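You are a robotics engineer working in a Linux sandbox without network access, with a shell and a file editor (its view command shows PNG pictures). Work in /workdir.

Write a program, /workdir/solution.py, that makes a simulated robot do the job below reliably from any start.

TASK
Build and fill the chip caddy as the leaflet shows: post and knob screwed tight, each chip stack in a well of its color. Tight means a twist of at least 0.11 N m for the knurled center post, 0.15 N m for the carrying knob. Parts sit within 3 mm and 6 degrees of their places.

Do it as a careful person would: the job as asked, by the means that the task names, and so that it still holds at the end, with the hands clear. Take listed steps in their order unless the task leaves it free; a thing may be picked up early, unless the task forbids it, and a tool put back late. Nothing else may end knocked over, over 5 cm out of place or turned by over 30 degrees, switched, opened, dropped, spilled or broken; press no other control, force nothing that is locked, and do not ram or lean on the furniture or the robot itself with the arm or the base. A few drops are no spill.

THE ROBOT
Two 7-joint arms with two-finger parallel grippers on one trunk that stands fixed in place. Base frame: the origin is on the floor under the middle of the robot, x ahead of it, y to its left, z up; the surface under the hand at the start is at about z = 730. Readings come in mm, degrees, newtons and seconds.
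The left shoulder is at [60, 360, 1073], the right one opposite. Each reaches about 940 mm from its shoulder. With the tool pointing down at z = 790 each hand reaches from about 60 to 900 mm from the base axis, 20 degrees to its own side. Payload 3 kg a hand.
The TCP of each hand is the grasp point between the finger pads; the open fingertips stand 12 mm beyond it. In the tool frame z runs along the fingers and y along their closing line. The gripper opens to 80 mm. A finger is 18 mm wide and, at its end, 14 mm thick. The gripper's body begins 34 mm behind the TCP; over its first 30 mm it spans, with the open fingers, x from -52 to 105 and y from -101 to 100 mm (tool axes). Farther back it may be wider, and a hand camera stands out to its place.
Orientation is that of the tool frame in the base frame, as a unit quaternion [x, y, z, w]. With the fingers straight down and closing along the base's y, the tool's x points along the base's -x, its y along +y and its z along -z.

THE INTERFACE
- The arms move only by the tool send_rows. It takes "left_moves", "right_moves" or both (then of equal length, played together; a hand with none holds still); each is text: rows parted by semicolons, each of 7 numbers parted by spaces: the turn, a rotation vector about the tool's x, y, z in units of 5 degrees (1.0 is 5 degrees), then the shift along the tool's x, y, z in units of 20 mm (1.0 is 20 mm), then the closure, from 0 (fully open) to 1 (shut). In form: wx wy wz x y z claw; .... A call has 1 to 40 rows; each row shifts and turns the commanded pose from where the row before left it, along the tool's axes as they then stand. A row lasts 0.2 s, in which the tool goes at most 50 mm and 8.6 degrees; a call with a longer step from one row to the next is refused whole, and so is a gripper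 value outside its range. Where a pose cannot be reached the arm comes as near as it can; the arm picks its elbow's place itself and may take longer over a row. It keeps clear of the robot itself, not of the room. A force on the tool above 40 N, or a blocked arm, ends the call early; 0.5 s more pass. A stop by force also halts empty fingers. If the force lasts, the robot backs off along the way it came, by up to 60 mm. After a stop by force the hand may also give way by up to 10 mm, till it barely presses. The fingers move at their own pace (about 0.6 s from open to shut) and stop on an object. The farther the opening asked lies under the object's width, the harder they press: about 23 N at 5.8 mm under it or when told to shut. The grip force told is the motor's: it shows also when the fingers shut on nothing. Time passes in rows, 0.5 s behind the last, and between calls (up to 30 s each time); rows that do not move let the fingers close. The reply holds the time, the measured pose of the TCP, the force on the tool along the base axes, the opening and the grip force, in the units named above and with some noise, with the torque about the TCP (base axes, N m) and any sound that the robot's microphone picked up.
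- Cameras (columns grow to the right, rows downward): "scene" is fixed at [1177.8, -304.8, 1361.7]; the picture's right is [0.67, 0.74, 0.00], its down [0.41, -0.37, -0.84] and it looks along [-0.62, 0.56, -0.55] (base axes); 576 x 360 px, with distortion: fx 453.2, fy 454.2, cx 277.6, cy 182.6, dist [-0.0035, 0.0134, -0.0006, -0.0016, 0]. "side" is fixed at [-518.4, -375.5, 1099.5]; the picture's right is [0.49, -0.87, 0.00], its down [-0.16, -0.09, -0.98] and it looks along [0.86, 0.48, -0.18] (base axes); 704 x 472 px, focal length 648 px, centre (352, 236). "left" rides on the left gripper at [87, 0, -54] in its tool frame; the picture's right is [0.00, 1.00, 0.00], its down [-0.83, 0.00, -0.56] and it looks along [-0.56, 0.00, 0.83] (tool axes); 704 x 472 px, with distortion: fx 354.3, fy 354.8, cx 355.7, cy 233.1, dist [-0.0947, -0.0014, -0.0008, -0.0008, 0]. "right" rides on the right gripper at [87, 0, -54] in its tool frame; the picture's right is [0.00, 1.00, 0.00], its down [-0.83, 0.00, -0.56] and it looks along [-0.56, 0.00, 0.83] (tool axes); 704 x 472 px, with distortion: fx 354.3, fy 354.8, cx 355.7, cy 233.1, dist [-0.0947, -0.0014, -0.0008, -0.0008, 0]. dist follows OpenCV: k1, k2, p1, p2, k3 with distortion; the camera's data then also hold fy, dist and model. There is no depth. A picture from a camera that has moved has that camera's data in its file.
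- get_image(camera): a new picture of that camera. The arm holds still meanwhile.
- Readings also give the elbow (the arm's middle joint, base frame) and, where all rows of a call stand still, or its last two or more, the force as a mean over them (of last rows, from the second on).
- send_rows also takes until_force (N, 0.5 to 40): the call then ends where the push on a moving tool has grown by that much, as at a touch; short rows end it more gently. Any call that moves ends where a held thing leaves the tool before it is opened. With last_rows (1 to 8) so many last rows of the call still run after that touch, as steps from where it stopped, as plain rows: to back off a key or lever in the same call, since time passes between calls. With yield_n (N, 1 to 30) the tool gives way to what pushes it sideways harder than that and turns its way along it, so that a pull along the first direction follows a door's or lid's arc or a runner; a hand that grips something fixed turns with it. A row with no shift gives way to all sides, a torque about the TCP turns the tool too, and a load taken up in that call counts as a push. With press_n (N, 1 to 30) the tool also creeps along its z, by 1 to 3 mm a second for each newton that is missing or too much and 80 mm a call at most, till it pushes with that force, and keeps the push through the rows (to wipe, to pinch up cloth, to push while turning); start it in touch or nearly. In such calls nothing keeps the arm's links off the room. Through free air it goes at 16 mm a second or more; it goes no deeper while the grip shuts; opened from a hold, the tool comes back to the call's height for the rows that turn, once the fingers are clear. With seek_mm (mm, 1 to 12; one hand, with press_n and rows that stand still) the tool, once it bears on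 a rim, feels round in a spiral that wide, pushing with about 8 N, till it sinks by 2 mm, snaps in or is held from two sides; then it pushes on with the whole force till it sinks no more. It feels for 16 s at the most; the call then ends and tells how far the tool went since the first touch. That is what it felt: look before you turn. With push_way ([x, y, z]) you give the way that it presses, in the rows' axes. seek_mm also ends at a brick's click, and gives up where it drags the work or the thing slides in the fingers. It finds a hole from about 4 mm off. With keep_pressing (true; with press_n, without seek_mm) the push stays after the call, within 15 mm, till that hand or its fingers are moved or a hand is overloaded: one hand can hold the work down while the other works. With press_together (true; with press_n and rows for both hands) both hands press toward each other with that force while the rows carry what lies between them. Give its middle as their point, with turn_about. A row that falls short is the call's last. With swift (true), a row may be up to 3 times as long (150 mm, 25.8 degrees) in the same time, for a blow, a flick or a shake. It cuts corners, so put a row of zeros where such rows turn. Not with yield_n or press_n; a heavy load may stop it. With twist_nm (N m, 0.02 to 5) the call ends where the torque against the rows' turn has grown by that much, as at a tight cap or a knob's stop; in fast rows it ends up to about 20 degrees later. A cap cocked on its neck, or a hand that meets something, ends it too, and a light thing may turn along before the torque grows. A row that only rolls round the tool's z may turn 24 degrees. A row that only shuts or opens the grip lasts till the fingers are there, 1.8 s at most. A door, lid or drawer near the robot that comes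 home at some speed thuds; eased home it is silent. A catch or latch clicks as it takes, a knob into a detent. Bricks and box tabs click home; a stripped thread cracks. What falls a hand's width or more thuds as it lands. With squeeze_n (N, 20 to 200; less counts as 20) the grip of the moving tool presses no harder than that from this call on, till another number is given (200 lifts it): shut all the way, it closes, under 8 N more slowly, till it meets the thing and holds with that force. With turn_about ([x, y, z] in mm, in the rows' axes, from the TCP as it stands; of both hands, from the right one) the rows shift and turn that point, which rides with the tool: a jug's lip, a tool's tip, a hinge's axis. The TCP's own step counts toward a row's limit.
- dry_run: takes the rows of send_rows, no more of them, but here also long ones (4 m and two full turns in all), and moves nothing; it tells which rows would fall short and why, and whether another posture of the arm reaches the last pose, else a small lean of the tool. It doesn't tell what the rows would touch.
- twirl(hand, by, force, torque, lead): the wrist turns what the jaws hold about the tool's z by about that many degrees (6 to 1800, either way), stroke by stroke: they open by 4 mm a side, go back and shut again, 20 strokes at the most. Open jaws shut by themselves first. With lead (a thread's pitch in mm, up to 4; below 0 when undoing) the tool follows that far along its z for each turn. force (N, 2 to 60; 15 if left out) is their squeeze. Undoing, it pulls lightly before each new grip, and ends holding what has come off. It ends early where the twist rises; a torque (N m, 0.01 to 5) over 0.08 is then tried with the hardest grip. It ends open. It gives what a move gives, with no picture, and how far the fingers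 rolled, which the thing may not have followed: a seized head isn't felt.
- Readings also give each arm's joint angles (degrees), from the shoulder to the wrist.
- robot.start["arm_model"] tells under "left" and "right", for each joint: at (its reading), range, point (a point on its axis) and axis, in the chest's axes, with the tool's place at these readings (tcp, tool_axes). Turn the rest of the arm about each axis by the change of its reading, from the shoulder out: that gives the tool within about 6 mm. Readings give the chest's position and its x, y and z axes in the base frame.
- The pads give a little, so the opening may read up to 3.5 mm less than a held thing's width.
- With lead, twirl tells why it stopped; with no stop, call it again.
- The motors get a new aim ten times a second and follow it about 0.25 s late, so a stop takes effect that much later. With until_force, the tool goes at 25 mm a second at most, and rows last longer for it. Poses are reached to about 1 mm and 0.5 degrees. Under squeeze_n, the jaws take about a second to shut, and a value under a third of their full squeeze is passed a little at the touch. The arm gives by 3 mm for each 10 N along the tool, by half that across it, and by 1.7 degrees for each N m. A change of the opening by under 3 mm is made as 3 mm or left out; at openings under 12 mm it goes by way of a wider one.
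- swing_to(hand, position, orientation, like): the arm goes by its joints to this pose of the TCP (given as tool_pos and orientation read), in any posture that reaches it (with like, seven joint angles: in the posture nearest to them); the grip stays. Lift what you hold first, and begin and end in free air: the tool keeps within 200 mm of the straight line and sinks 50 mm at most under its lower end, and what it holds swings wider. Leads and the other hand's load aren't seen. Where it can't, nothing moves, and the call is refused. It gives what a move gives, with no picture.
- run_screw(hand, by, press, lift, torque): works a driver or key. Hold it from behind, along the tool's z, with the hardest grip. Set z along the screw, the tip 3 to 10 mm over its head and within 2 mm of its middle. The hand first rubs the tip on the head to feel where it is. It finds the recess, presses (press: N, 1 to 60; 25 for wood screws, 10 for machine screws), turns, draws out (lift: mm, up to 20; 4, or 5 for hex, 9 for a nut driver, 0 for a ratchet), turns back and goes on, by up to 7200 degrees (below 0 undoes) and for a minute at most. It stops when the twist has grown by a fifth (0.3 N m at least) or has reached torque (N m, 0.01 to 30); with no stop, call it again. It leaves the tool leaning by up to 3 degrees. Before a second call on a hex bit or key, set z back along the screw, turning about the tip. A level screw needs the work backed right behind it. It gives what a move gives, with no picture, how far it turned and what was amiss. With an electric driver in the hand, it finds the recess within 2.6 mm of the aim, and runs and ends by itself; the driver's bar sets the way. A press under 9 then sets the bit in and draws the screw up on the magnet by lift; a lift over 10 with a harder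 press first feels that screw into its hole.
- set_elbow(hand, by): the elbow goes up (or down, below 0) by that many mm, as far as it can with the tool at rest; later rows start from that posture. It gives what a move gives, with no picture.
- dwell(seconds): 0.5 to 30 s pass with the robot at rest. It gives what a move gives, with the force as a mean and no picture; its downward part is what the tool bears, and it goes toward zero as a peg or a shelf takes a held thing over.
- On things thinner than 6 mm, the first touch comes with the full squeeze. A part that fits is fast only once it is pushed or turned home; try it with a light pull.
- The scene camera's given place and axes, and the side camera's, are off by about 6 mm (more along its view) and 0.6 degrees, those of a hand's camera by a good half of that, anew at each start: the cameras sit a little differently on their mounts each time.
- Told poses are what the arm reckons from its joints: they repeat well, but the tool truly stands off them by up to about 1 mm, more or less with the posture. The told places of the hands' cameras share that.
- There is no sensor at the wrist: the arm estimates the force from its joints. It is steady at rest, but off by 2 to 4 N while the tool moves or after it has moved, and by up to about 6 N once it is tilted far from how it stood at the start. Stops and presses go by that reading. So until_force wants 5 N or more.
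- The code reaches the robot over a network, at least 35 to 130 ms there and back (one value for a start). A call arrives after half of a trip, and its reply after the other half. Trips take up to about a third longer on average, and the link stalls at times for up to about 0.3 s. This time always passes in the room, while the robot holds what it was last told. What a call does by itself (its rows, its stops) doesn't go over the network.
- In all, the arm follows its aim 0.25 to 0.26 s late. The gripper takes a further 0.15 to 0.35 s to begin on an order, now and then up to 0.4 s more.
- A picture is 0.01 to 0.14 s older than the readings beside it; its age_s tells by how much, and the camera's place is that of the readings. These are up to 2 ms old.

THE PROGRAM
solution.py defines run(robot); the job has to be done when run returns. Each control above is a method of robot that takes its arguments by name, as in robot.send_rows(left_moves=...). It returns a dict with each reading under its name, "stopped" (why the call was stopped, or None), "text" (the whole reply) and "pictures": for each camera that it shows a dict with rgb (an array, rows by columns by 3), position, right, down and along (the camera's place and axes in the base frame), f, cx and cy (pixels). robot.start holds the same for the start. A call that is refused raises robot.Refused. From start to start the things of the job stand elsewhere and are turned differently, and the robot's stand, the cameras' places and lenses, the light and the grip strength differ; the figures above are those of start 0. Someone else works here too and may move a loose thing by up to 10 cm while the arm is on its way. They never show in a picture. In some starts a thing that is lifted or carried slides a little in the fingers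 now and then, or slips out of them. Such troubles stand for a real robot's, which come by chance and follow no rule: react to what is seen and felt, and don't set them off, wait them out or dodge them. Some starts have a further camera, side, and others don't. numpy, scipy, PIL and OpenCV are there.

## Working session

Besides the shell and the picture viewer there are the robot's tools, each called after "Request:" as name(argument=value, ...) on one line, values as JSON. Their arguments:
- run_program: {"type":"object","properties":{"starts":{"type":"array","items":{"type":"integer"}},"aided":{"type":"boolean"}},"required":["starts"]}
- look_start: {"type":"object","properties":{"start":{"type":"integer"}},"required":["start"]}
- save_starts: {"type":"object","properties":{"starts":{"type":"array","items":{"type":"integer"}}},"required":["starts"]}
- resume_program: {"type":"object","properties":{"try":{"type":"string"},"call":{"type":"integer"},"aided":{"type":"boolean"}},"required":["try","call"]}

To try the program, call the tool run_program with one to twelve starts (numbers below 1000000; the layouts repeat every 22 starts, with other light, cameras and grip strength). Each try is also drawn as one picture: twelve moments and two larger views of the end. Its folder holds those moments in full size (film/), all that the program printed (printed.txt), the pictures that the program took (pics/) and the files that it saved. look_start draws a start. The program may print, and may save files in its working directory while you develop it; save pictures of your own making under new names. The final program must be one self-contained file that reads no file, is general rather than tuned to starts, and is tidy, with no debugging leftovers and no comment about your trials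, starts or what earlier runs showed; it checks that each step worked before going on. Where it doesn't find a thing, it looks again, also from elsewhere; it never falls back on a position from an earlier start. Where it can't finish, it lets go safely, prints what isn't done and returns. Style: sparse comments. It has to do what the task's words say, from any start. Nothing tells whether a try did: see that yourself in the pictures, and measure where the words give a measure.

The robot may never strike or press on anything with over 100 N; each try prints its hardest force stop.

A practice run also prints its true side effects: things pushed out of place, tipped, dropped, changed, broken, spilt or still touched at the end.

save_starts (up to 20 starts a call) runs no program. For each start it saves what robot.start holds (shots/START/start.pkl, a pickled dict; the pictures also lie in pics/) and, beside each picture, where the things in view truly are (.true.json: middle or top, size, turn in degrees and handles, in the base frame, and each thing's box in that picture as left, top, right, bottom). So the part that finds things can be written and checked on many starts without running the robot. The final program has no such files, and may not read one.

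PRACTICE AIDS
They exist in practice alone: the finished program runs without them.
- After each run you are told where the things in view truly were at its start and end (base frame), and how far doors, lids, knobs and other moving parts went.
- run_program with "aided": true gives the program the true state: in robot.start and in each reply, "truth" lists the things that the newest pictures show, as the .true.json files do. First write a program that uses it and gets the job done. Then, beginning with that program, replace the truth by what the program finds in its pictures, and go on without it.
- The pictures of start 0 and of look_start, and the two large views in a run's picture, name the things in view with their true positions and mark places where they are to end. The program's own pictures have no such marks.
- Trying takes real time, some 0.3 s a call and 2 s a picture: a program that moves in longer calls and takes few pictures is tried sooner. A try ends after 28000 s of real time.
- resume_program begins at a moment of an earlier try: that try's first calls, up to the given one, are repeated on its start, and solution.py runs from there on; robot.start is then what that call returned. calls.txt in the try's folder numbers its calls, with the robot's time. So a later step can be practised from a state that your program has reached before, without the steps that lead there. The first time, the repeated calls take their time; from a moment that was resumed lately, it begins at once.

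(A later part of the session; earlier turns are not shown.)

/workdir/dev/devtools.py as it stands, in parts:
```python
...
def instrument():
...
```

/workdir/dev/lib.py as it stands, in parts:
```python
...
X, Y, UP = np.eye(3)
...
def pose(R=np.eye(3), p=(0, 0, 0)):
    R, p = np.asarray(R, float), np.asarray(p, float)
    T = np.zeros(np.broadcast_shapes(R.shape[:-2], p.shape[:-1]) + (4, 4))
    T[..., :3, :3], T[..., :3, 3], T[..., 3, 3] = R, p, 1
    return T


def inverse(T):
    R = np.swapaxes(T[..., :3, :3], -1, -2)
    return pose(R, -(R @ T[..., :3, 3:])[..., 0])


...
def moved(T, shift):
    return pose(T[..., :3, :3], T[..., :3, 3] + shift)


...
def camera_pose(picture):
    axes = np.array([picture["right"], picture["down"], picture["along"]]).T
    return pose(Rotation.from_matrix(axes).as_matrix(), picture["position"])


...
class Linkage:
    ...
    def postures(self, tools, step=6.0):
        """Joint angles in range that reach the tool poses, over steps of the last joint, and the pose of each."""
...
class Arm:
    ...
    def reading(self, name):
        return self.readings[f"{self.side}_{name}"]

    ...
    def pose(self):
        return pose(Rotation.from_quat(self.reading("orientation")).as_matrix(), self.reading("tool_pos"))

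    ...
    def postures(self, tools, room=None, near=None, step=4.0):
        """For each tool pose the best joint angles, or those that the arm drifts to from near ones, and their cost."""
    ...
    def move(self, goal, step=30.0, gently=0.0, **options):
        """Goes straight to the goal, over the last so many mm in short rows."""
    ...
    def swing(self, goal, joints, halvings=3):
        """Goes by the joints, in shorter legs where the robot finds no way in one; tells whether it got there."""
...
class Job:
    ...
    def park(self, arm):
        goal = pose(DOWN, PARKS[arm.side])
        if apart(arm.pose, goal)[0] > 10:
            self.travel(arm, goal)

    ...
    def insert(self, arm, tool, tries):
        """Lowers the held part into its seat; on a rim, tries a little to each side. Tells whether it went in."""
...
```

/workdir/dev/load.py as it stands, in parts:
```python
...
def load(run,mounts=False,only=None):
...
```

Request:
run_program(starts=[206,207,208,209,210,211])

```text
start 206: the program ran to its end; ended at 1371 s after 764 calls; force stops 0; side effects: none; picture: runs/051_start206/film.png
truly, at the start (base frame, mm): caddy base middle [594.0, 255.0, 755.0], turned 0.0 degrees; brass pillar middle [652.0, 28.0, 764.0], turned 15.0 degrees; brass pillar middle [560.0, 61.0, 764.0], turned 0.0 degrees; brass pillar middle [520.0, -10.0, 737.0], turned -1.0 degrees; brass pillar middle [676.0, 82.0, 764.0], turned -70.0 degrees; guide plate middle [376.0, 129.0, 751.0], turned 0.0 degrees; white chip stack middle [816.0, 276.0, 780.0], turned 10.0 degrees; red chip stack middle [758.0, 343.0, 780.0], turned 47.0 degrees; green chip stack middle [831.0, 116.0, 780.0], turned -143.0 degrees; blue chip stack middle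 [757.0, 199.0, 780.0], turned 141.0 degrees; white chip stack middle [757.0, 127.0, 780.0], turned -172.0 degrees; red chip stack middle [843.0, 184.0, 780.0], turned -141.0 degrees; green chip stack middle [757.0, 271.0, 780.0], turned -78.0 degrees; blue chip stack middle [831.0, 342.0, 780.0], turned -31.0 degrees; purple card deck middle [286.0, 347.0, 783.0], turned 28.0 degrees; purple card deck middle [418.0, 321.0, 783.0], turned 0.0 degrees
truly, at the end (base frame, mm): caddy base middle [597.0, 256.0, 755.0], turned 1.0 degrees; brass pillar middle [634.0, 169.0, 778.0], turned 61.0 degrees; brass pillar middle [559.0, 344.0, 778.0], turned 89.0 degrees; brass pillar middle [509.0, 219.0, 778.0], turned 30.0 degrees; brass pillar middle [684.0, 294.0, 778.0], turned 51.0 degrees; guide plate middle [597.0, 256.0, 808.0], turned 0.0 degrees; white chip stack middle [519.0, 255.0, 792.0], turned 9.0 degrees; red chip stack middle [651.0, 312.0, 792.0], turned 76.0 degrees; green chip stack middle [595.0, 333.0, 792.0], turned -8.0 degrees; blue chip stack middle [540.0, 310.0, 792.0], turned -130.0 degrees; white chip stack middle [675.0, 258.0, 792.0], turned -66.0 degrees; red chip stack middle [543.0, 201.0, 792.0], turned 84.0 degrees; green chip stack middle [598.0, 178.0, 792.0], turned -79.0 degrees; blue chip stack middle [652.0, 201.0, 792.0], turned -136.0 degrees; purple card deck middle [597.0, 227.0, 795.0], turned 1.0 degrees; purple card deck middle [595.0, 285.0, 795.0], turned 1.0 degrees
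Setback: the post slipped out of the hand.
The post is tight at 0.34 N m.
The knob is tight at 0.24 N m.

start 207: the program ran to its end; ended at 1130 s after 631 calls; force stops 0; side effects: none; picture: runs/051_start207/film.png
truly, at the start (base frame, mm): caddy base middle [588.0, 255.0, 755.0], turned 0.0 degrees; brass pillar middle [615.0, -11.0, 737.0], turned 179.0 degrees; brass pillar middle [564.0, 90.0, 764.0], turned 93.0 degrees; brass pillar middle [721.0, 21.0, 764.0], turned -150.0 degrees; brass pillar middle [677.0, 85.0, 764.0], turned -19.0 degrees; guide plate middle [370.0, 127.0, 751.0], turned 0.0 degrees; white chip stack middle [824.0, 271.0, 780.0], turned 0.0 degrees; red chip stack middle [751.0, 343.0, 780.0], turned 47.0 degrees; green chip stack middle [824.0, 127.0, 780.0], turned 94.0 degrees; blue chip stack middle [751.0, 199.0, 780.0], turned 141.0 degrees; white chip stack middle [751.0, 127.0, 780.0], turned -172.0 degrees; red chip stack middle [824.0, 199.0, 780.0], turned -125.0 degrees; green chip stack middle [751.0, 271.0, 780.0], turned -78.0 degrees; blue chip stack middle [918.0, 365.0, 749.0], turned -92.0 degrees; purple card deck middle [313.0, 320.0, 783.0], turned 0.0 degrees; purple card deck middle [411.0, 320.0, 783.0], turned 0.0 degrees
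truly, at the end (base frame, mm): caddy base middle [589.0, 254.0, 755.0], turned 3.0 degrees; brass pillar middle [630.0, 168.0, 778.0], turned -38.0 degrees; brass pillar middle [674.0, 295.0, 778.0], turned 124.0 degrees; brass pillar middle [503.0, 213.0, 778.0], turned -104.0 degrees; brass pillar middle [548.0, 340.0, 778.0], turned 86.0 degrees; guide plate middle [589.0, 254.0, 808.0], turned -177.0 degrees; white chip stack middle [511.0, 250.0, 792.0], turned -120.0 degrees; red chip stack middle [537.0, 196.0, 792.0], turned 16.0 degrees; green chip stack middle [585.0, 331.0, 792.0], turned -27.0 degrees; blue chip stack middle [531.0, 306.0, 792.0], turned 96.0 degrees; white chip stack middle [666.0, 258.0, 792.0], turned 158.0 degrees; red chip stack middle [640.0, 312.0, 792.0], turned -110.0 degrees; green chip stack middle [593.0, 176.0, 792.0], turned -167.0 degrees; blue chip stack middle [646.0, 201.0, 792.0], turned -90.0 degrees; purple card deck middle [590.0, 225.0, 795.0], turned 3.0 degrees; purple card deck middle [587.0, 284.0, 795.0], turned -177.0 degrees
The post is tight at 0.18 N m.
The knob is tight at 0.35 N m.

start 208: the program ran to its end; ended at 1483 s after 817 calls; force stops 0; side effects: none; picture: runs/051_start208/film.png
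truly, at the start (base frame, mm): caddy base middle [588.0, 205.0, 755.0], turned 0.0 degrees; brass pillar middle [713.0, 20.0, 764.0], turned 108.0 degrees; brass pillar middle [607.0, 33.0, 764.0], turned 104.0 degrees; brass pillar middle [638.0, -62.0, 737.0], turned -10.0 degrees; brass pillar middle [508.0, -44.0, 755.0], turned 21.0 degrees; guide plate middle [370.0, 77.0, 751.0], turned 0.0 degrees; white chip stack middle [824.0, 221.0, 780.0], turned 0.0 degrees; red chip stack middle [751.0, 293.0, 780.0], turned 47.0 degrees; green chip stack middle [824.0, 77.0, 780.0], turned 94.0 degrees; blue chip stack middle [751.0, 149.0, 780.0], turned 141.0 degrees; white chip stack middle [751.0, 77.0, 780.0], turned -172.0 degrees; red chip stack middle [849.0, 159.0, 780.0], turned -85.0 degrees; green chip stack middle [751.0, 221.0, 780.0], turned -78.0 degrees; blue chip stack middle [824.0, 293.0, 780.0], turned -31.0 degrees; purple card deck middle [362.0, 229.0, 783.0], turned 13.0 degrees; purple card deck middle [411.0, 270.0, 783.0], turned 0.0 degrees
truly, at the end (base frame, mm): caddy base middle [590.0, 205.0, 755.0], turned 3.0 degrees; brass pillar middle [676.0, 246.0, 778.0], turned 77.0 degrees; brass pillar middle [632.0, 119.0, 778.0], turned 74.0 degrees; brass pillar middle [505.0, 163.0, 778.0], turned -74.0 degrees; brass pillar middle [549.0, 290.0, 778.0], turned 111.0 degrees; guide plate middle [590.0, 204.0, 808.0], turned -177.0 degrees; white chip stack middle [513.0, 199.0, 792.0], turned 75.0 degrees; red chip stack middle [538.0, 145.0, 792.0], turned 2.0 degrees; green chip stack middle [586.0, 282.0, 792.0], turned -18.0 degrees; blue chip stack middle [649.0, 152.0, 792.0], turned -179.0 degrees; white chip stack middle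 [669.0, 208.0, 792.0], turned -112.0 degrees; red chip stack middle [642.0, 262.0, 792.0], turned 2.0 degrees; green chip stack middle [595.0, 126.0, 792.0], turned -68.0 degrees; blue chip stack middle [532.0, 256.0, 792.0], turned -15.0 degrees; purple card deck middle [588.0, 234.0, 795.0], turned -176.0 degrees; purple card deck middle [591.0, 175.0, 795.0], turned 3.0 degrees
The post is tight at 0.21 N m.
Setback: the red stack slipped out of the hand.
Setback: the green stack slipped out of the hand.
Setback: the green stack slipped out of the hand.
The knob is tight at 0.29 N m.

start 209: the program ran to its end; ended at 1737 s after 974 calls; force stops 0; side effects: none; picture: runs/051_start209/film.png
truly, at the start (base frame, mm): caddy base middle [588.0, 205.0, 755.0], turned 0.0 degrees; brass pillar middle [535.0, 17.0, 764.0], turned 96.0 degrees; brass pillar middle [651.0, -61.0, 737.0], turned -178.0 degrees; brass pillar middle [584.0, -12.0, 764.0], turned 12.0 degrees; brass pillar middle [727.0, 26.0, 764.0], turned 67.0 degrees; guide plate middle [370.0, 77.0, 751.0], turned 0.0 degrees; white chip stack middle [824.0, 221.0, 780.0], turned 0.0 degrees; red chip stack middle [751.0, 293.0, 780.0], turned 47.0 degrees; green chip stack middle [839.0, 71.0, 780.0], turned -132.0 degrees; blue chip stack middle [751.0, 149.0, 780.0], turned 141.0 degrees; white chip stack middle [751.0, 77.0, 780.0], turned -172.0 degrees; red chip stack middle [824.0, 149.0, 780.0], turned -125.0 degrees; green chip stack middle [751.0, 221.0, 780.0], turned -78.0 degrees; blue chip stack middle [925.0, 313.0, 749.0], turned 88.0 degrees; purple card deck middle [313.0, 270.0, 783.0], turned 0.0 degrees; purple card deck middle [411.0, 270.0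, 783.0], turned 0.0 degrees
truly, at the end (base frame, mm): caddy base middle [581.0, 195.0, 755.0], turned 0.0 degrees; brass pillar middle [545.0, 283.0, 778.0], turned 140.0 degrees; brass pillar middle [493.0, 159.0, 778.0], turned 67.0 degrees; brass pillar middle [617.0, 107.0, 778.0], turned 97.0 degrees; brass pillar middle [669.0, 231.0, 778.0], turned 22.0 degrees; guide plate middle [580.0, 194.0, 808.0], turned 0.0 degrees; white chip stack middle [503.0, 195.0, 792.0], turned 60.0 degrees; red chip stack middle [636.0, 249.0, 792.0], turned -60.0 degrees; green chip stack middle [581.0, 273.0, 792.0], turned 169.0 degrees; blue chip stack middle [636.0, 139.0, 792.0], turned 20.0 degrees; white chip stack middle [659.0, 194.0, 792.0], turned -141.0 degrees; red chip stack middle [525.0, 140.0, 792.0], turned 69.0 degrees; green chip stack middle [581.0, 117.0, 792.0], turned -153.0 degrees; blue chip stack middle [526.0, 250.0, 792.0], turned -120.0 degrees; purple card deck middle [580.0, 165.0, 795.0], turned 0.0 degrees; purple card deck middle [581.0, 225.0, 795.0], turned 0.0 degrees
The post is tight at 0.29 N m.
Setback: the pillar slipped out of the hand.
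Setback: the pillar slipped out of the hand.
Setback: the pillar slipped out of the hand.
Setback: the knob is no longer where it was.
The knob is tight at 0.22 N m.

start 210: the program ran to its end; ended at 1090 s after 598 calls; force stops 0; side effects: none; picture: runs/051_start210/film.png
truly, at the start (base frame, mm): caddy base middle [588.0, 205.0, 755.0], turned 0.0 degrees; brass pillar middle [773.0, -61.0, 737.0], turned -4.0 degrees; brass pillar middle [505.0, -61.0, 737.0], turned -10.0 degrees; brass pillar middle [634.0, 26.0, 764.0], turned -71.0 degrees; brass pillar middle [621.0, -68.0, 737.0], turned -169.0 degrees; guide plate middle [370.0, 77.0, 751.0], turned 0.0 degrees; white chip stack middle [824.0, 221.0, 780.0], turned 0.0 degrees; red chip stack middle [832.0, -27.0, 780.0], turned 118.0 degrees; green chip stack middle [824.0, 77.0, 780.0], turned 94.0 degrees; blue chip stack middle [751.0, 149.0, 780.0], turned 141.0 degrees; white chip stack middle [751.0, 77.0, 780.0], turned -172.0 degrees; red chip stack middle [824.0, 149.0, 780.0], turned -125.0 degrees; green chip stack middle [751.0, 221.0, 780.0], turned -78.0 degrees; blue chip stack middle [824.0, 293.0, 780.0], turned -31.0 degrees; purple card deck middle [317.0, 317.0, 783.0], turned 2.0 degrees; purple card deck middle [411.0, 270.0, 783.0], turned 0.0 degrees
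truly, at the end (base frame, mm): caddy base middle [590.0, 204.0, 755.0], turned -1.0 degrees; brass pillar middle [626.0, 116.0, 778.0], turned -150.0 degrees; brass pillar middle [679.0, 239.0, 778.0], turned -151.0 degrees; brass pillar middle [555.0, 292.0, 778.0], turned 4.0 degrees; brass pillar middle [502.0, 168.0, 778.0], turned 14.0 degrees; guide plate middle [590.0, 204.0, 808.0], turned 0.0 degrees; white chip stack middle [512.0, 205.0, 792.0], turned -90.0 degrees; red chip stack middle [646.0, 258.0, 792.0], turned 43.0 degrees; green chip stack middle [590.0, 126.0, 792.0], turned -161.0 degrees; blue chip stack middle [646.0, 148.0, 792.0], turned 111.0 degrees; white chip stack middle [669.0, 203.0, 792.0], turned 173.0 degrees; red chip stack middle [535.0, 149.0, 792.0], turned -50.0 degrees; green chip stack middle [591.0, 283.0, 792.0], turned -3.0 degrees; blue chip stack middle [535.0, 260.0, 792.0], turned -151.0 degrees; purple card deck middle [591.0, 174.0, 795.0], turned 0.0 degrees; purple card deck middle [591.0, 234.0, 795.0], turned 0.0 degrees
The post is tight at 0.19 N m.
The knob is tight at 0.27 N m.

start 211: the program ran to its end; ended at 1134 s after 636 calls; force stops 0; side effects: none; picture: runs/051_start211/film.png
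truly, at the start (base frame, mm): caddy base middle [588.0, 205.0, 755.0], turned 0.0 degrees; brass pillar middle [604.0, -42.0, 755.0], turned -136.0 degrees; brass pillar middle [635.0, 38.0, 764.0], turned -77.0 degrees; brass pillar middle [688.0, -44.0, 755.0], turned 13.0 degrees; brass pillar middle [593.0, 45.0, 746.0], turned 157.0 degrees; guide plate middle [370.0, 77.0, 751.0], turned 0.0 degrees; white chip stack middle [824.0, 221.0, 780.0], turned 0.0 degrees; red chip stack middle [751.0, 293.0, 780.0], turned 47.0 degrees; green chip stack middle [824.0, 77.0, 780.0], turned 94.0 degrees; blue chip stack middle [751.0, 149.0, 780.0], turned 141.0 degrees; white chip stack middle [751.0, 77.0, 780.0], turned -172.0 degrees; red chip stack middle [851.0, 150.0, 780.0], turned 64.0 degrees; green chip stack middle [751.0, 221.0, 780.0], turned -78.0 degrees; blue chip stack middle [824.0, 293.0, 780.0], turned -31.0 degrees; purple card deck middle [313.0, 270.0, 783.0], turned 0.0 degrees; purple card deck middle [312.0, 229.0, 783.0], turned 12.0 degrees
truly, at the end (base frame, mm): caddy base middle [588.0, 205.0, 755.0], turned 2.0 degrees; brass pillar middle [550.0, 291.0, 778.0], turned -61.0 degrees; brass pillar middle [628.0, 118.0, 778.0], turned -77.0 degrees; brass pillar middle [675.0, 244.0, 778.0], turned 28.0 degrees; brass pillar middle [502.0, 166.0, 778.0], turned -52.0 degrees; guide plate middle [589.0, 205.0, 808.0], turned -178.0 degrees; white chip stack middle [666.0, 206.0, 792.0], turned -150.0 degrees; red chip stack middle [643.0, 261.0, 792.0], turned 77.0 degrees; green chip stack middle [585.0, 283.0, 792.0], turned 49.0 degrees; blue chip stack middle [531.0, 258.0, 792.0], turned 81.0 degrees; white chip stack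 middle [511.0, 202.0, 792.0], turned -97.0 degrees; red chip stack middle [535.0, 148.0, 792.0], turned -41.0 degrees; green chip stack middle [591.0, 126.0, 792.0], turned -138.0 degrees; blue chip stack middle [646.0, 152.0, 792.0], turned -16.0 degrees; purple card deck middle [589.0, 233.0, 795.0], turned 2.0 degrees; purple card deck middle [590.0, 175.0, 795.0], turned 2.0 degrees
The post is tight at 0.17 N m.
Setback: the fingers did not get hold of the plate.
The knob is tight at 0.39 N m.
```

```bash
cd /workdir; ls runs/051_start206 runs/051_start206/film; cat > dev/ends.py <<'EOF'
import sys,glob,cv2,numpy as np
ims=[]
for d in sorted(glob.glob('/workdir/runs/%s_start*'%sys.argv[1])):
    f=sorted(glob.glob(d+'/pics/*.png'),key=lambda f:int(f.split('/')[-1].split('_')[0]))
    a=cv2.imread(f[-1]); a=cv2.resize(a,(560,376)); cv2.putText(a,d[-3:],(8,28),0,1,(0,255,255),2); ims.append(a)
while len(ims)%3: ims.append(ims[0]*0)
cv2.imwrite('/workdir/dev/v/m.png',np.concatenate([np.concatenate(ims[i:i+3],1) for i in range(0,len(ims),3)]))
EOF
python3 dev/ends.py 051
```

```text
runs/051_start206:
calls.txt
film
film.png
pics
printed.txt
solution.py

runs/051_start206/film:
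00_0s.png
01_40s.png
02_103s.png
03_156s.png
04_234s.png
05_357s.png
06_446s.png
07_618s.png
08_848s.png
09_1043s.png
10_1221s.png
11_1371s.png
```

View /workdir/dev/v/m.png

```text
The path /workdir/dev/v/m.png does not exist. Please provide a valid path.
```

```bash
cd /workdir; ls runs/051_start206/pics | tail -3; grep -n "def save" -A3 dev/load.py; mkdir -p dev/v; python3 dev/ends.py 051; ls -la dev/v/m.png
```

```text
816_left.png
818_left.json
818_left.png
21:def save(im,n='m'): cv2.imwrite('/workdir/v/%s.png'%n,np.ascontiguousarray(np.clip(im,0,255).astype(np.uint8)[:,:,::-1] if im.ndim==3 else np.clip(im,0,255).astype(np.uint8)))
22-def tile(ims,cols):
23-    h=max(i.shape[0] for i in ims); w=max(i.shape[1] for i in ims)
24-    out=np.zeros((h*((len(ims)+cols-1)//cols),w*cols,3),np.uint8)
-rw-r--r-- 1 agent agent 2048195 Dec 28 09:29 dev/v/m.png
```

View /workdir/dev/v/m.png

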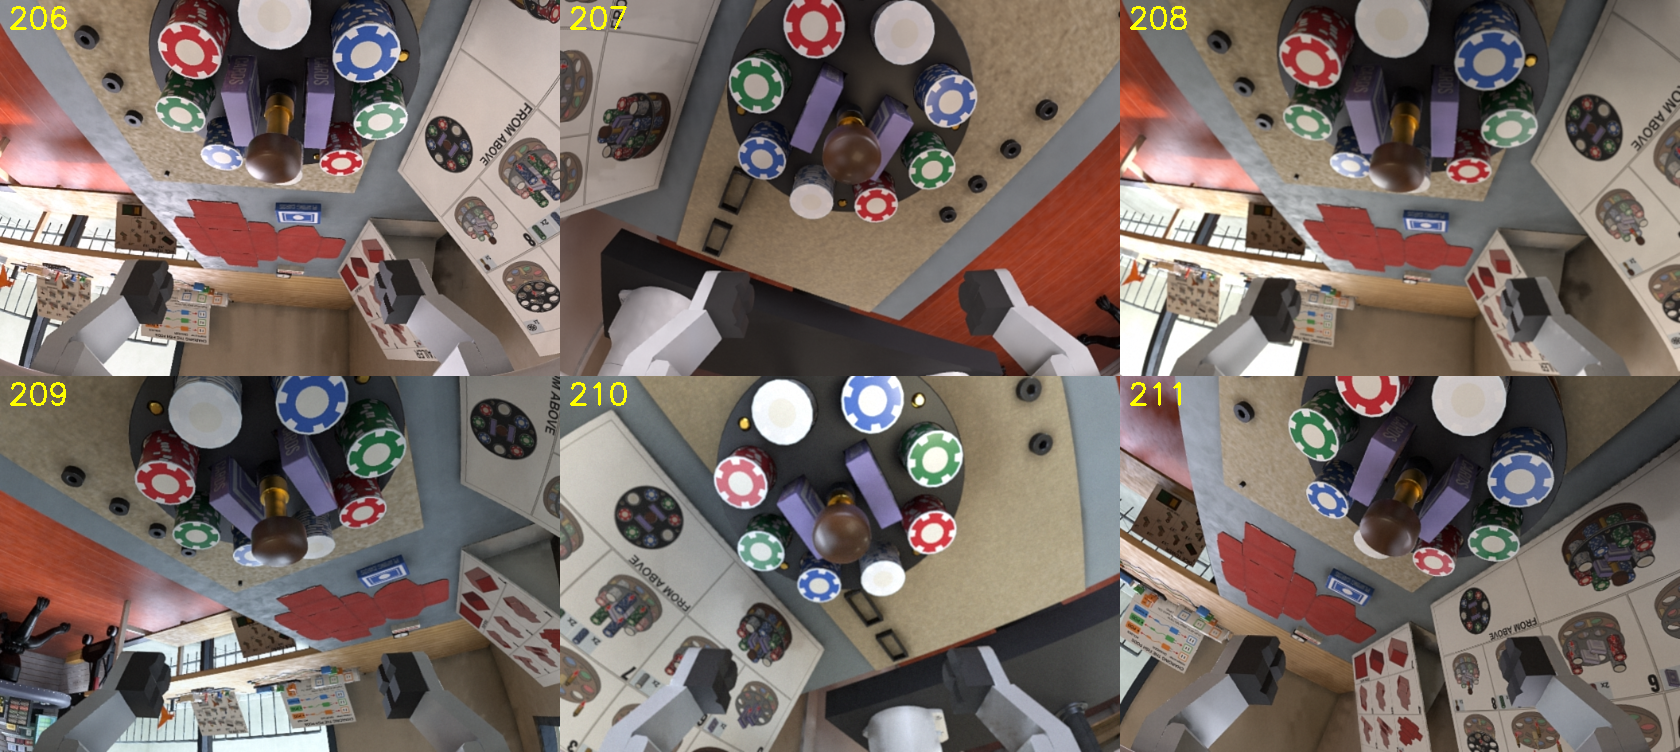

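Request:
run_program(starts=[212,213,214,215,216,217])

```text
start 212: the program ran to its end; ended at 1085 s after 595 calls; force stops 0; side effects: none; picture: runs/052_start212/film.png
truly, at the start (base frame, mm): caddy base middle [588.0, 205.0, 755.0], turned 0.0 degrees; brass pillar middle [353.0, 219.0, 764.0], turned -125.0 degrees; brass pillar middle [406.0, 206.0, 764.0], turned -121.0 degrees; brass pillar middle [583.0, -44.0, 755.0], turned -149.0 degrees; brass pillar middle [843.0, -20.0, 764.0], turned 40.0 degrees; guide plate middle [370.0, 77.0, 751.0], turned 0.0 degrees; white chip stack middle [916.0, 224.0, 761.0], turned 72.0 degrees; red chip stack middle [811.0, 88.0, 780.0], turned 88.0 degrees; green chip stack middle [745.0, 8.0, 780.0], turned -11.0 degrees; blue chip stack middle [751.0, 149.0, 780.0], turned 141.0 degrees; white chip stack middle [751.0, 77.0, 780.0], turned -172.0 degrees; red chip stack middle [824.0, 149.0, 780.0], turned -125.0 degrees; green chip stack middle [776.0, 219.0, 780.0], turned 17.0 degrees; blue chip stack middle [808.0, 363.0, 773.0], turned -68.0 degrees; purple card deck middle [313.0, 270.0, 783.0], turned 0.0 degrees; purple card deck middle [305.0, 323.0, 783.0], turned 75.0 degrees
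truly, at the end (base frame, mm): caddy base middle [589.0, 204.0, 755.0], turned 0.0 degrees; brass pillar middle [625.0, 115.0, 778.0], turned 130.0 degrees; brass pillar middle [553.0, 292.0, 778.0], turned -31.0 degrees; brass pillar middle [677.0, 240.0, 778.0], turned -165.0 degrees; brass pillar middle [501.0, 168.0, 778.0], turned 50.0 degrees; guide plate middle [590.0, 204.0, 808.0], turned -1.0 degrees; white chip stack middle [511.0, 205.0, 792.0], turned -90.0 degrees; red chip stack middle [645.0, 258.0, 792.0], turned -17.0 degrees; green chip stack middle [590.0, 282.0, 792.0], turned -85.0 degrees; blue chip stack middle [535.0, 259.0, 792.0], turned 111.0 degrees; white chip stack middle [668.0, 203.0, 792.0], turned 173.0 degrees; red chip stack middle [534.0, 149.0, 792.0], turned -95.0 degrees; green chip stack middle [589.0, 125.0, 792.0], turned 2.0 degrees; blue chip stack middle [645.0, 149.0, 792.0], turned -161.0 degrees; purple card deck middle [589.0, 174.0, 795.0], turned -1.0 degrees; purple card deck middle [590.0, 233.0, 795.0], turned 180.0 degrees
The post is tight at 0.18 N m.
The knob is tight at 0.28 N m.

start 213: the program ran to its end; ended at 1441 s after 867 calls; force stops 0; side effects: none; picture: runs/052_start213/film.png
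truly, at the start (base frame, mm): caddy base middle [590.0, 199.0, 755.0], turned -1.0 degrees; brass pillar middle [536.0, -65.0, 737.0], turned 16.0 degrees; brass pillar middle [604.0, -5.0, 764.0], turned -3.0 degrees; brass pillar middle [805.0, 2.0, 764.0], turned -102.0 degrees; brass pillar middle [781.0, -43.0, 764.0], turned -94.0 degrees; guide plate middle [369.0, 76.0, 751.0], turned -1.0 degrees; white chip stack middle [847.0, 211.0, 780.0], turned 7.0 degrees; red chip stack middle [755.0, 283.0, 780.0], turned 46.0 degrees; green chip stack middle [690.0, -107.0, 749.0], turned -6.0 degrees; blue chip stack middle [752.0, 139.0, 780.0], turned 140.0 degrees; white chip stack middle [750.0, 67.0, 780.0], turned -173.0 degrees; red chip stack middle [825.0, 137.0, 780.0], turned -126.0 degrees; green chip stack middle [753.0, 211.0, 780.0], turned -79.0 degrees; blue chip stack middle [857.0, 382.0, 749.0], turned 3.0 degrees; purple card deck middle [317.0, 270.0, 783.0], turned -1.0 degrees; purple card deck middle [279.0, 385.0, 739.0], turned -169.0 degrees
truly, at the end (base frame, mm): caddy base middle [592.0, 198.0, 755.0], turned -1.0 degrees; brass pillar middle [626.0, 110.0, 778.0], turned -128.0 degrees; brass pillar middle [557.0, 287.0, 778.0], turned 27.0 degrees; brass pillar middle [503.0, 164.0, 778.0], turned -132.0 degrees; brass pillar middle [680.0, 233.0, 778.0], turned -64.0 degrees; guide plate middle [591.0, 198.0, 808.0], turned 179.0 degrees; white chip stack middle [514.0, 199.0, 792.0], turned 142.0 degrees; red chip stack middle [648.0, 252.0, 792.0], turned 75.0 degrees; green chip stack middle [590.0, 121.0, 792.0], turned 135.0 degrees; blue chip stack middle [538.0, 254.0, 792.0], turned 3.0 degrees; white chip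 stack middle [670.0, 197.0, 792.0], turned -98.0 degrees; red chip stack middle [536.0, 144.0, 792.0], turned -112.0 degrees; green chip stack middle [593.0, 276.0, 792.0], turned -140.0 degrees; blue chip stack middle [645.0, 142.0, 792.0], turned 7.0 degrees; purple card deck middle [593.0, 227.0, 795.0], turned -1.0 degrees; purple card deck middle [591.0, 170.0, 795.0], turned 179.0 degrees
The post is tight at 0.23 N m.
Setback: the deck did not go into its place.
The knob is tight at 0.42 N m.

start 214: the program ran to its end; ended at 1288 s after 735 calls; force stops 0; side effects: none; picture: runs/052_start214/film.png
truly, at the start (base frame, mm): caddy base middle [588.0, 305.0, 755.0], turned 0.0 degrees; brass pillar middle [533.0, 131.0, 764.0], turned -163.0 degrees; brass pillar middle [750.0, 108.0, 764.0], turned -162.0 degrees; brass pillar middle [747.0, 38.0, 737.0], turned -180.0 degrees; brass pillar middle [540.0, 75.0, 764.0], turned -110.0 degrees; guide plate middle [370.0, 177.0, 751.0], turned 0.0 degrees; white chip stack middle [824.0, 321.0, 780.0], turned 0.0 degrees; red chip stack middle [751.0, 393.0, 780.0], turned 47.0 degrees; green chip stack middle [824.0, 177.0, 780.0], turned 94.0 degrees; blue chip stack middle [751.0, 249.0, 780.0], turned 141.0 degrees; white chip stack middle [751.0, 177.0, 780.0], turned -172.0 degrees; red chip stack middle [824.0, 249.0, 780.0], turned -125.0 degrees; green chip stack middle [751.0, 321.0, 780.0], turned -78.0 degrees; blue chip stack middle [847.0, 385.0, 780.0], turned -52.0 degrees; purple card deck middle [347.0, 402.0, 783.0], turned 178.0 degrees; purple card deck middle [411.0, 370.0, 783.0], turned 0.0 degrees
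truly, at the end (base frame, mm): caddy base middle [589.0, 305.0, 755.0], turned 4.0 degrees; brass pillar middle [673.0, 347.0, 778.0], turned -134.0 degrees; brass pillar middle [546.0, 390.0, 778.0], turned -87.0 degrees; brass pillar middle [504.0, 263.0, 778.0], turned -46.0 degrees; brass pillar middle [631.0, 220.0, 778.0], turned -140.0 degrees; guide plate middle [588.0, 305.0, 808.0], turned 4.0 degrees; white chip stack middle [510.0, 299.0, 792.0], turned 105.0 degrees; red chip stack middle [536.0, 246.0, 792.0], turned -163.0 degrees; green chip stack middle [583.0, 382.0, 792.0], turned 169.0 degrees; blue chip stack middle [646.0, 254.0, 792.0], turned -9.0 degrees; white chip stack middle [666.0, 310.0, 792.0], turned 143.0 degrees; red chip stack middle [640.0, 364.0, 792.0], turned -95.0 degrees; green chip stack middle [593.0, 227.0, 792.0], turned -138.0 degrees; blue chip stack middle [530.0, 356.0, 792.0], turned 113.0 degrees; purple card deck middle [590.0, 276.0, 795.0], turned -176.0 degrees; purple card deck middle [587.0, 334.0, 795.0], turned -176.0 degrees
The post is tight at 0.20 N m.
Setback: the fingers did not get hold of the plate.
The knob is tight at 0.23 N m.

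start 215: the program ran to its end; ended at 1023 s after 563 calls; force stops 0; side effects: none; picture: runs/052_start215/film.png
truly, at the start (base frame, mm): caddy base middle [588.0, 255.0, 755.0], turned 0.0 degrees; brass pillar middle [733.0, 46.0, 764.0], turned -22.0 degrees; brass pillar middle [504.0, 86.0, 764.0], turned -1.0 degrees; brass pillar middle [654.0, 28.0, 764.0], turned -72.0 degrees; brass pillar middle [688.0, -15.0, 737.0], turned -46.0 degrees; guide plate middle [370.0, 127.0, 751.0], turned 0.0 degrees; white chip stack middle [824.0, 271.0, 780.0], turned 0.0 degrees; red chip stack middle [751.0, 343.0, 780.0], turned 47.0 degrees; green chip stack middle [824.0, 127.0, 780.0], turned 94.0 degrees; blue chip stack middle [751.0, 199.0, 780.0], turned 141.0 degrees; white chip stack middle [751.0, 127.0, 780.0], turned -172.0 degrees; red chip stack middle [824.0, 199.0, 780.0], turned -125.0 degrees; green chip stack middle [751.0, 271.0, 780.0], turned -78.0 degrees; blue chip stack middle [927.0, 376.0, 749.0], turned -88.0 degrees; purple card deck middle [307.0, 402.0, 745.0], turned -45.0 degrees; purple card deck middle [370.0, 283.0, 783.0], turned 5.0 degrees
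truly, at the end (base frame, mm): caddy base middle [589.0, 254.0, 755.0], turned 1.0 degrees; brass pillar middle [551.0, 341.0, 778.0], turned 22.0 degrees; brass pillar middle [627.0, 167.0, 778.0], turned 29.0 degrees; brass pillar middle [677.0, 293.0, 778.0], turned -73.0 degrees; brass pillar middle [502.0, 216.0, 778.0], turned -145.0 degrees; guide plate middle [589.0, 255.0, 808.0], turned -179.0 degrees; white chip stack middle [512.0, 253.0, 792.0], turned -120.0 degrees; red chip stack middle [536.0, 198.0, 792.0], turned 47.0 degrees; green chip stack middle [588.0, 333.0, 792.0], turned 34.0 degrees; blue chip stack middle [647.0, 200.0, 792.0], turned 96.0 degrees; white chip stack middle [668.0, 256.0, 792.0], turned -172.0 degrees; red chip stack middle [643.0, 311.0, 792.0], turned -110.0 degrees; green chip stack middle [592.0, 176.0, 792.0], turned -168.0 degrees; blue chip stack middle [533.0, 309.0, 792.0], turned 60.0 degrees; purple card deck middle [590.0, 226.0, 795.0], turned -179.0 degrees; purple card deck middle [589.0, 284.0, 795.0], turned -179.0 degrees
The post is tight at 0.26 N m.
The knob is tight at 0.30 N m.

start 216: the program ran to its end; ended at 1960 s after 1162 calls; force stops 0; side effects: none; picture: runs/052_start216/film.png
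truly, at the start (base frame, mm): caddy base middle [588.0, 155.0, 755.0], turned 0.0 degrees; brass pillar middle [345.0, 157.0, 764.0], turned 123.0 degrees; brass pillar middle [525.0, -111.0, 737.0], turned -3.0 degrees; brass pillar middle [847.0, -46.0, 764.0], turned -4.0 degrees; brass pillar middle [807.0, -111.0, 737.0], turned 171.0 degrees; guide plate middle [370.0, 27.0, 751.0], turned 0.0 degrees; white chip stack middle [824.0, 171.0, 780.0], turned 0.0 degrees; red chip stack middle [751.0, 243.0, 780.0], turned 47.0 degrees; green chip stack middle [824.0, 27.0, 780.0], turned 94.0 degrees; blue chip stack middle [731.0, -63.0, 780.0], turned 178.0 degrees; white chip stack middle [767.0, 74.0, 780.0], turned -4.0 degrees; red chip stack middle [842.0, 113.0, 780.0], turned -91.0 degrees; green chip stack middle [675.0, -148.0, 749.0], turned -174.0 degrees; blue chip stack middle [841.0, 267.0, 780.0], turned -56.0 degrees; purple card deck middle [315.0, 289.0, 781.0], turned -85.0 degrees; purple card deck middle [411.0, 220.0, 783.0], turned 0.0 degrees
truly, at the end (base frame, mm): caddy base middle [590.0, 152.0, 755.0], turned 2.0 degrees; brass pillar middle [550.0, 239.0, 778.0], turned -89.0 degrees; brass pillar middle [630.0, 66.0, 778.0], turned 144.0 degrees; brass pillar middle [676.0, 192.0, 778.0], turned 11.0 degrees; brass pillar middle [504.0, 112.0, 778.0], turned 17.0 degrees; guide plate middle [590.0, 152.0, 808.0], turned -178.0 degrees; white chip stack middle [512.0, 150.0, 792.0], turned 120.0 degrees; red chip stack middle [644.0, 209.0, 792.0], turned 123.0 degrees; green chip stack middle [587.0, 231.0, 792.0], turned 91.0 degrees; blue chip stack middle [533.0, 206.0, 792.0], turned 89.0 degrees; white chip stack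 middle [669.0, 155.0, 792.0], turned 8.0 degrees; red chip stack middle [538.0, 95.0, 792.0], turned -1.0 degrees; green chip stack middle [594.0, 75.0, 792.0], turned 90.0 degrees; blue chip stack middle [648.0, 99.0, 792.0], turned -71.0 degrees; purple card deck middle [592.0, 124.0, 795.0], turned 2.0 degrees; purple card deck middle [590.0, 181.0, 795.0], turned -178.0 degrees
The post is tight at 0.20 N m.
Setback: the pillar slipped out of the hand.
Setback: the red stack slipped out of the hand.
Setback: the white stack slipped out of the hand.
Setback: the green stack slipped out of the hand.
Setback: the green stack did not go into its place.
The knob is tight at 0.38 N m.

start 217: the program ran to its end; ended at 804 s after 436 calls; force stops 0; side effects: none; picture: runs/052_start217/film.png
truly, at the start (base frame, mm): caddy base middle [588.0, 205.0, 755.0], turned 0.0 degrees; brass pillar middle [553.0, -21.0, 764.0], turned -104.0 degrees; brass pillar middle [606.0, 37.0, 764.0], turned 24.0 degrees; brass pillar middle [835.0, 196.0, 764.0], turned -92.0 degrees; brass pillar middle [699.0, -67.0, 737.0], turned -13.0 degrees; guide plate middle [370.0, 77.0, 751.0], turned 0.0 degrees; white chip stack middle [842.0, 251.0, 780.0], turned 124.0 degrees; red chip stack middle [767.0, 309.0, 780.0], turned 6.0 degrees; green chip stack middle [839.0, 87.0, 780.0], turned -174.0 degrees; blue chip stack middle [635.0, -102.0, 749.0], turned 8.0 degrees; white chip stack middle [751.0, 77.0, 780.0], turned -172.0 degrees; red chip stack middle [824.0, 149.0, 780.0], turned -125.0 degrees; green chip stack middle [751.0, 221.0, 780.0], turned -78.0 degrees; blue chip stack middle [836.0, 321.0, 780.0], turned -100.0 degrees; purple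 card deck middle [319.0, 348.0, 745.0], turned -66.0 degrees; purple card deck middle [288.0, 221.0, 783.0], turned 152.0 degrees
truly, at the end (base frame, mm): caddy base middle [588.0, 204.0, 755.0], turned 1.0 degrees; brass pillar middle [675.0, 242.0, 778.0], turned -59.0 degrees; brass pillar middle [551.0, 291.0, 778.0], turned 114.0 degrees; brass pillar middle [501.0, 166.0, 778.0], turned -62.0 degrees; brass pillar middle [626.0, 117.0, 778.0], turned -180.0 degrees; guide plate middle [588.0, 203.0, 808.0], turned -179.0 degrees; white chip stack middle [523.0, 58.0, 780.0], turned 108.0 degrees; red chip stack middle [767.0, 308.0, 780.0], turned 6.0 degrees; green chip stack middle [839.0, 86.0, 780.0], turned -174.0 degrees; blue chip stack middle [635.0, -102.0, 749.0], turned 8.0 degrees; white chip stack middle [751.0, 76.0, 780.0], turned -172.0 degrees; red chip stack middle [595.0, 46.0, 780.0], turned -65.0 degrees; green chip stack middle [751.0, 220.0, 780.0], turned -78.0 degrees; blue chip stack middle [836.0, 320.0, 780.0], turned -100.0 degrees; purple card deck middle [319.0, 350.0, 745.0], turned -66.0 degrees; purple card deck middle [589.0, 174.0, 795.0], turned -179.0 degrees
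The post is tight at 0.20 N m.
Setback: there is no way to bring the pillar to its place.
Setback: the right hand did not get where it was sent.
Setback: the right hand did not get where it was sent.
Setback: the right hand did not get where it was sent.
Setback: the right hand did not get where it was sent.
Setback: the right hand did not get where it was sent.
Not done: deck, deck
Not done: white stack, red stack, white stack, red stack
Not done: green stack, blue stack, green stack, blue stack
Not done: knob
```

```bash
cd /workdir; python3 dev/ends.py 052
```

```text
(no output)
```

View /workdir/runs/052_start217/film.png

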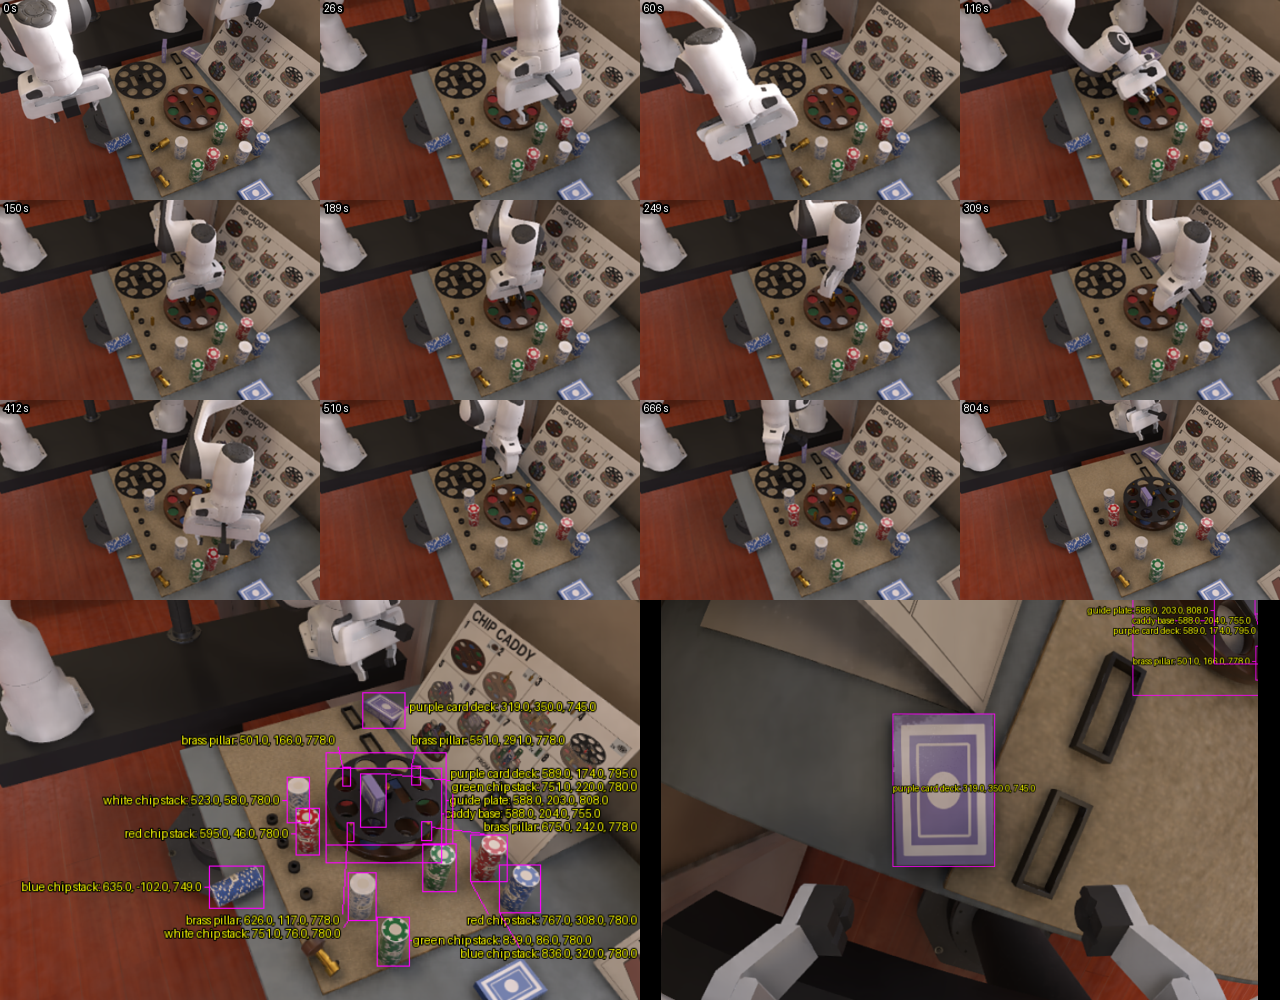

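```bash
cd /workdir; tail -50 runs/052_start217/calls.txt | cut -c1-200; ls runs/052_start217/pics | tail -8; cat runs/052_start217/pics/$(ls runs/052_start217/pics | grep json | tail -1)
```

```text
387 721.8 s swing_to
388 723.0 s send_rows
389 723.1 s get_image
390 724.5 s send_rows
391 729.1 s send_rows
392 730.6 s send_rows
393 732.0 s send_rows
394 732.1 s get_image
395 734.3 s send_rows
396 737.3 s swing_to
397 739.3 s send_rows
398 739.4 s get_image
399 741.2 s send_rows
400 749.8 s send_rows
401 752.7 s send_rows
402 754.2 s send_rows
403 755.8 s send_rows
404 757.0 s send_rows
405 757.1 s get_image
406 766.3 s swing_to
407 767.3 s send_rows
408 767.4 s get_image
409 768.8 s send_rows
410 773.7 s send_rows
411 775.4 s send_rows
412 776.8 s send_rows
413 776.9 s get_image
414 778.7 s send_rows
415 779.5 s send_rows
416 780.9 s send_rows
417 781.7 s send_rows
418 786.4 s send_rows
419 787.5 s send_rows
420 788.7 s send_rows
421 790.8 s send_rows
422 792.0 s send_rows
423 792.9 s send_rows
424 793.7 s send_rows
425 794.6 s send_rows
426 795.5 s send_rows
427 796.3 s send_rows
428 797.1 s send_rows
429 798.0 s send_rows
430 798.8 s send_rows
431 799.6 s send_rows
432 800.5 s send_rows
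433 801.3 s send_rows
434 802.1 s send_rows
435 803.0 s send_rows
436 803.9 s send_rows
443_right.json
443_right.png
450_right.json
450_right.png
453_right.json
453_right.png
458_right.json
458_right.png
{"position": [326.7, 363.8, 873.5], "right": [0.3872, -0.9121, 0.135], "down": [-0.9215, -0.3781, 0.0889], "along": [-0.03, -0.1587, -0.9869], "f": 354.3, "cx": 355.7, "cy": 233.1, "fy": 354.8, "dist": [-0.0947, -0.0014, -0.0008, -0.0008, 0], "model": "radial", "age_s": 0.038}
```

```bash
cd /workdir; cp solution.py /tmp/final_v2.py; for n in 450 453 458; do cat runs/052_start217/pics/${n}_right.json | cut -c1-170; echo; done; python3 - <<'EOF'
import cv2,numpy as np
d='/workdir/runs/052_start217/'
a=[cv2.resize(cv2.imread(d+'pics/%d_right.png'%n),(528,354)) for n in(450,453,458)]
cv2.imwrite('/workdir/v/m.png',np.concatenate(a,1))
EOF
cat > solution.py <<'F'
import sys, json; sys.path.insert(0,'/workdir/dev')
import lib, devtools as D
from lib import *
def run(robot):
    D.instrument(); job=Job(robot); a=job.right
    job.park(job.left)
    j=json.load(open('/workdir/runs/052_start217/pics/453_right.json'))
    T=camera_pose(j)@inverse(a.camera); T=pose(Rotation.from_matrix(T[:3,:3]).as_matrix(),T[:3,3]); D.log(T)
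    (q,),(c,)=a.postures(moved(T,-70*UP)[None]); D.log(q,c)
    for z in (0,30,60,100,150): D.log(z,a.postures(moved(T,z*UP)[None],None,q,2))
    a.swing(moved(T,35*UP),q); a.move(T); a.move(moved(T,-50*UP),5); a.move(moved(T,-20*UP),10)
    for k in range(6):
        rows='0 0 0 %f %f %f 0'%tuple(a.pose[:3,:3].T@UP*1.5)
        D.log(robot.dry_run(right_moves=rows)['text'][:500])
        a.move(moved(a.pose,30*UP),14); D.log(a.readings['text'][:300].replace('\n',' | '))
    D.log(job.left.pose, job.left.joints, job.left.reading('elbow'))
F
```

```text
{"position": [588.2, 74.8, 934.1], "right": [-0.9999, -0.0118, -0.0069], "down": [-0.0129, 0.6527, 0.7575], "along": [-0.0045, 0.7575, -0.6528], "f": 354.3, "cx": 355.7, 

{"position": [327.5, 366.2, 909.9], "right": [0.4081, -0.9036, 0.1303], "down": [-0.9113, -0.3947, 0.1174], "along": [-0.0547, -0.1667, -0.9845], "f": 354.3, "cx": 355.7,

{"position": [326.7, 363.8, 873.5], "right": [0.3872, -0.9121, 0.135], "down": [-0.9215, -0.3781, 0.0889], "along": [-0.03, -0.1587, -0.9869], "f": 354.3, "cx": 355.7, "c
```

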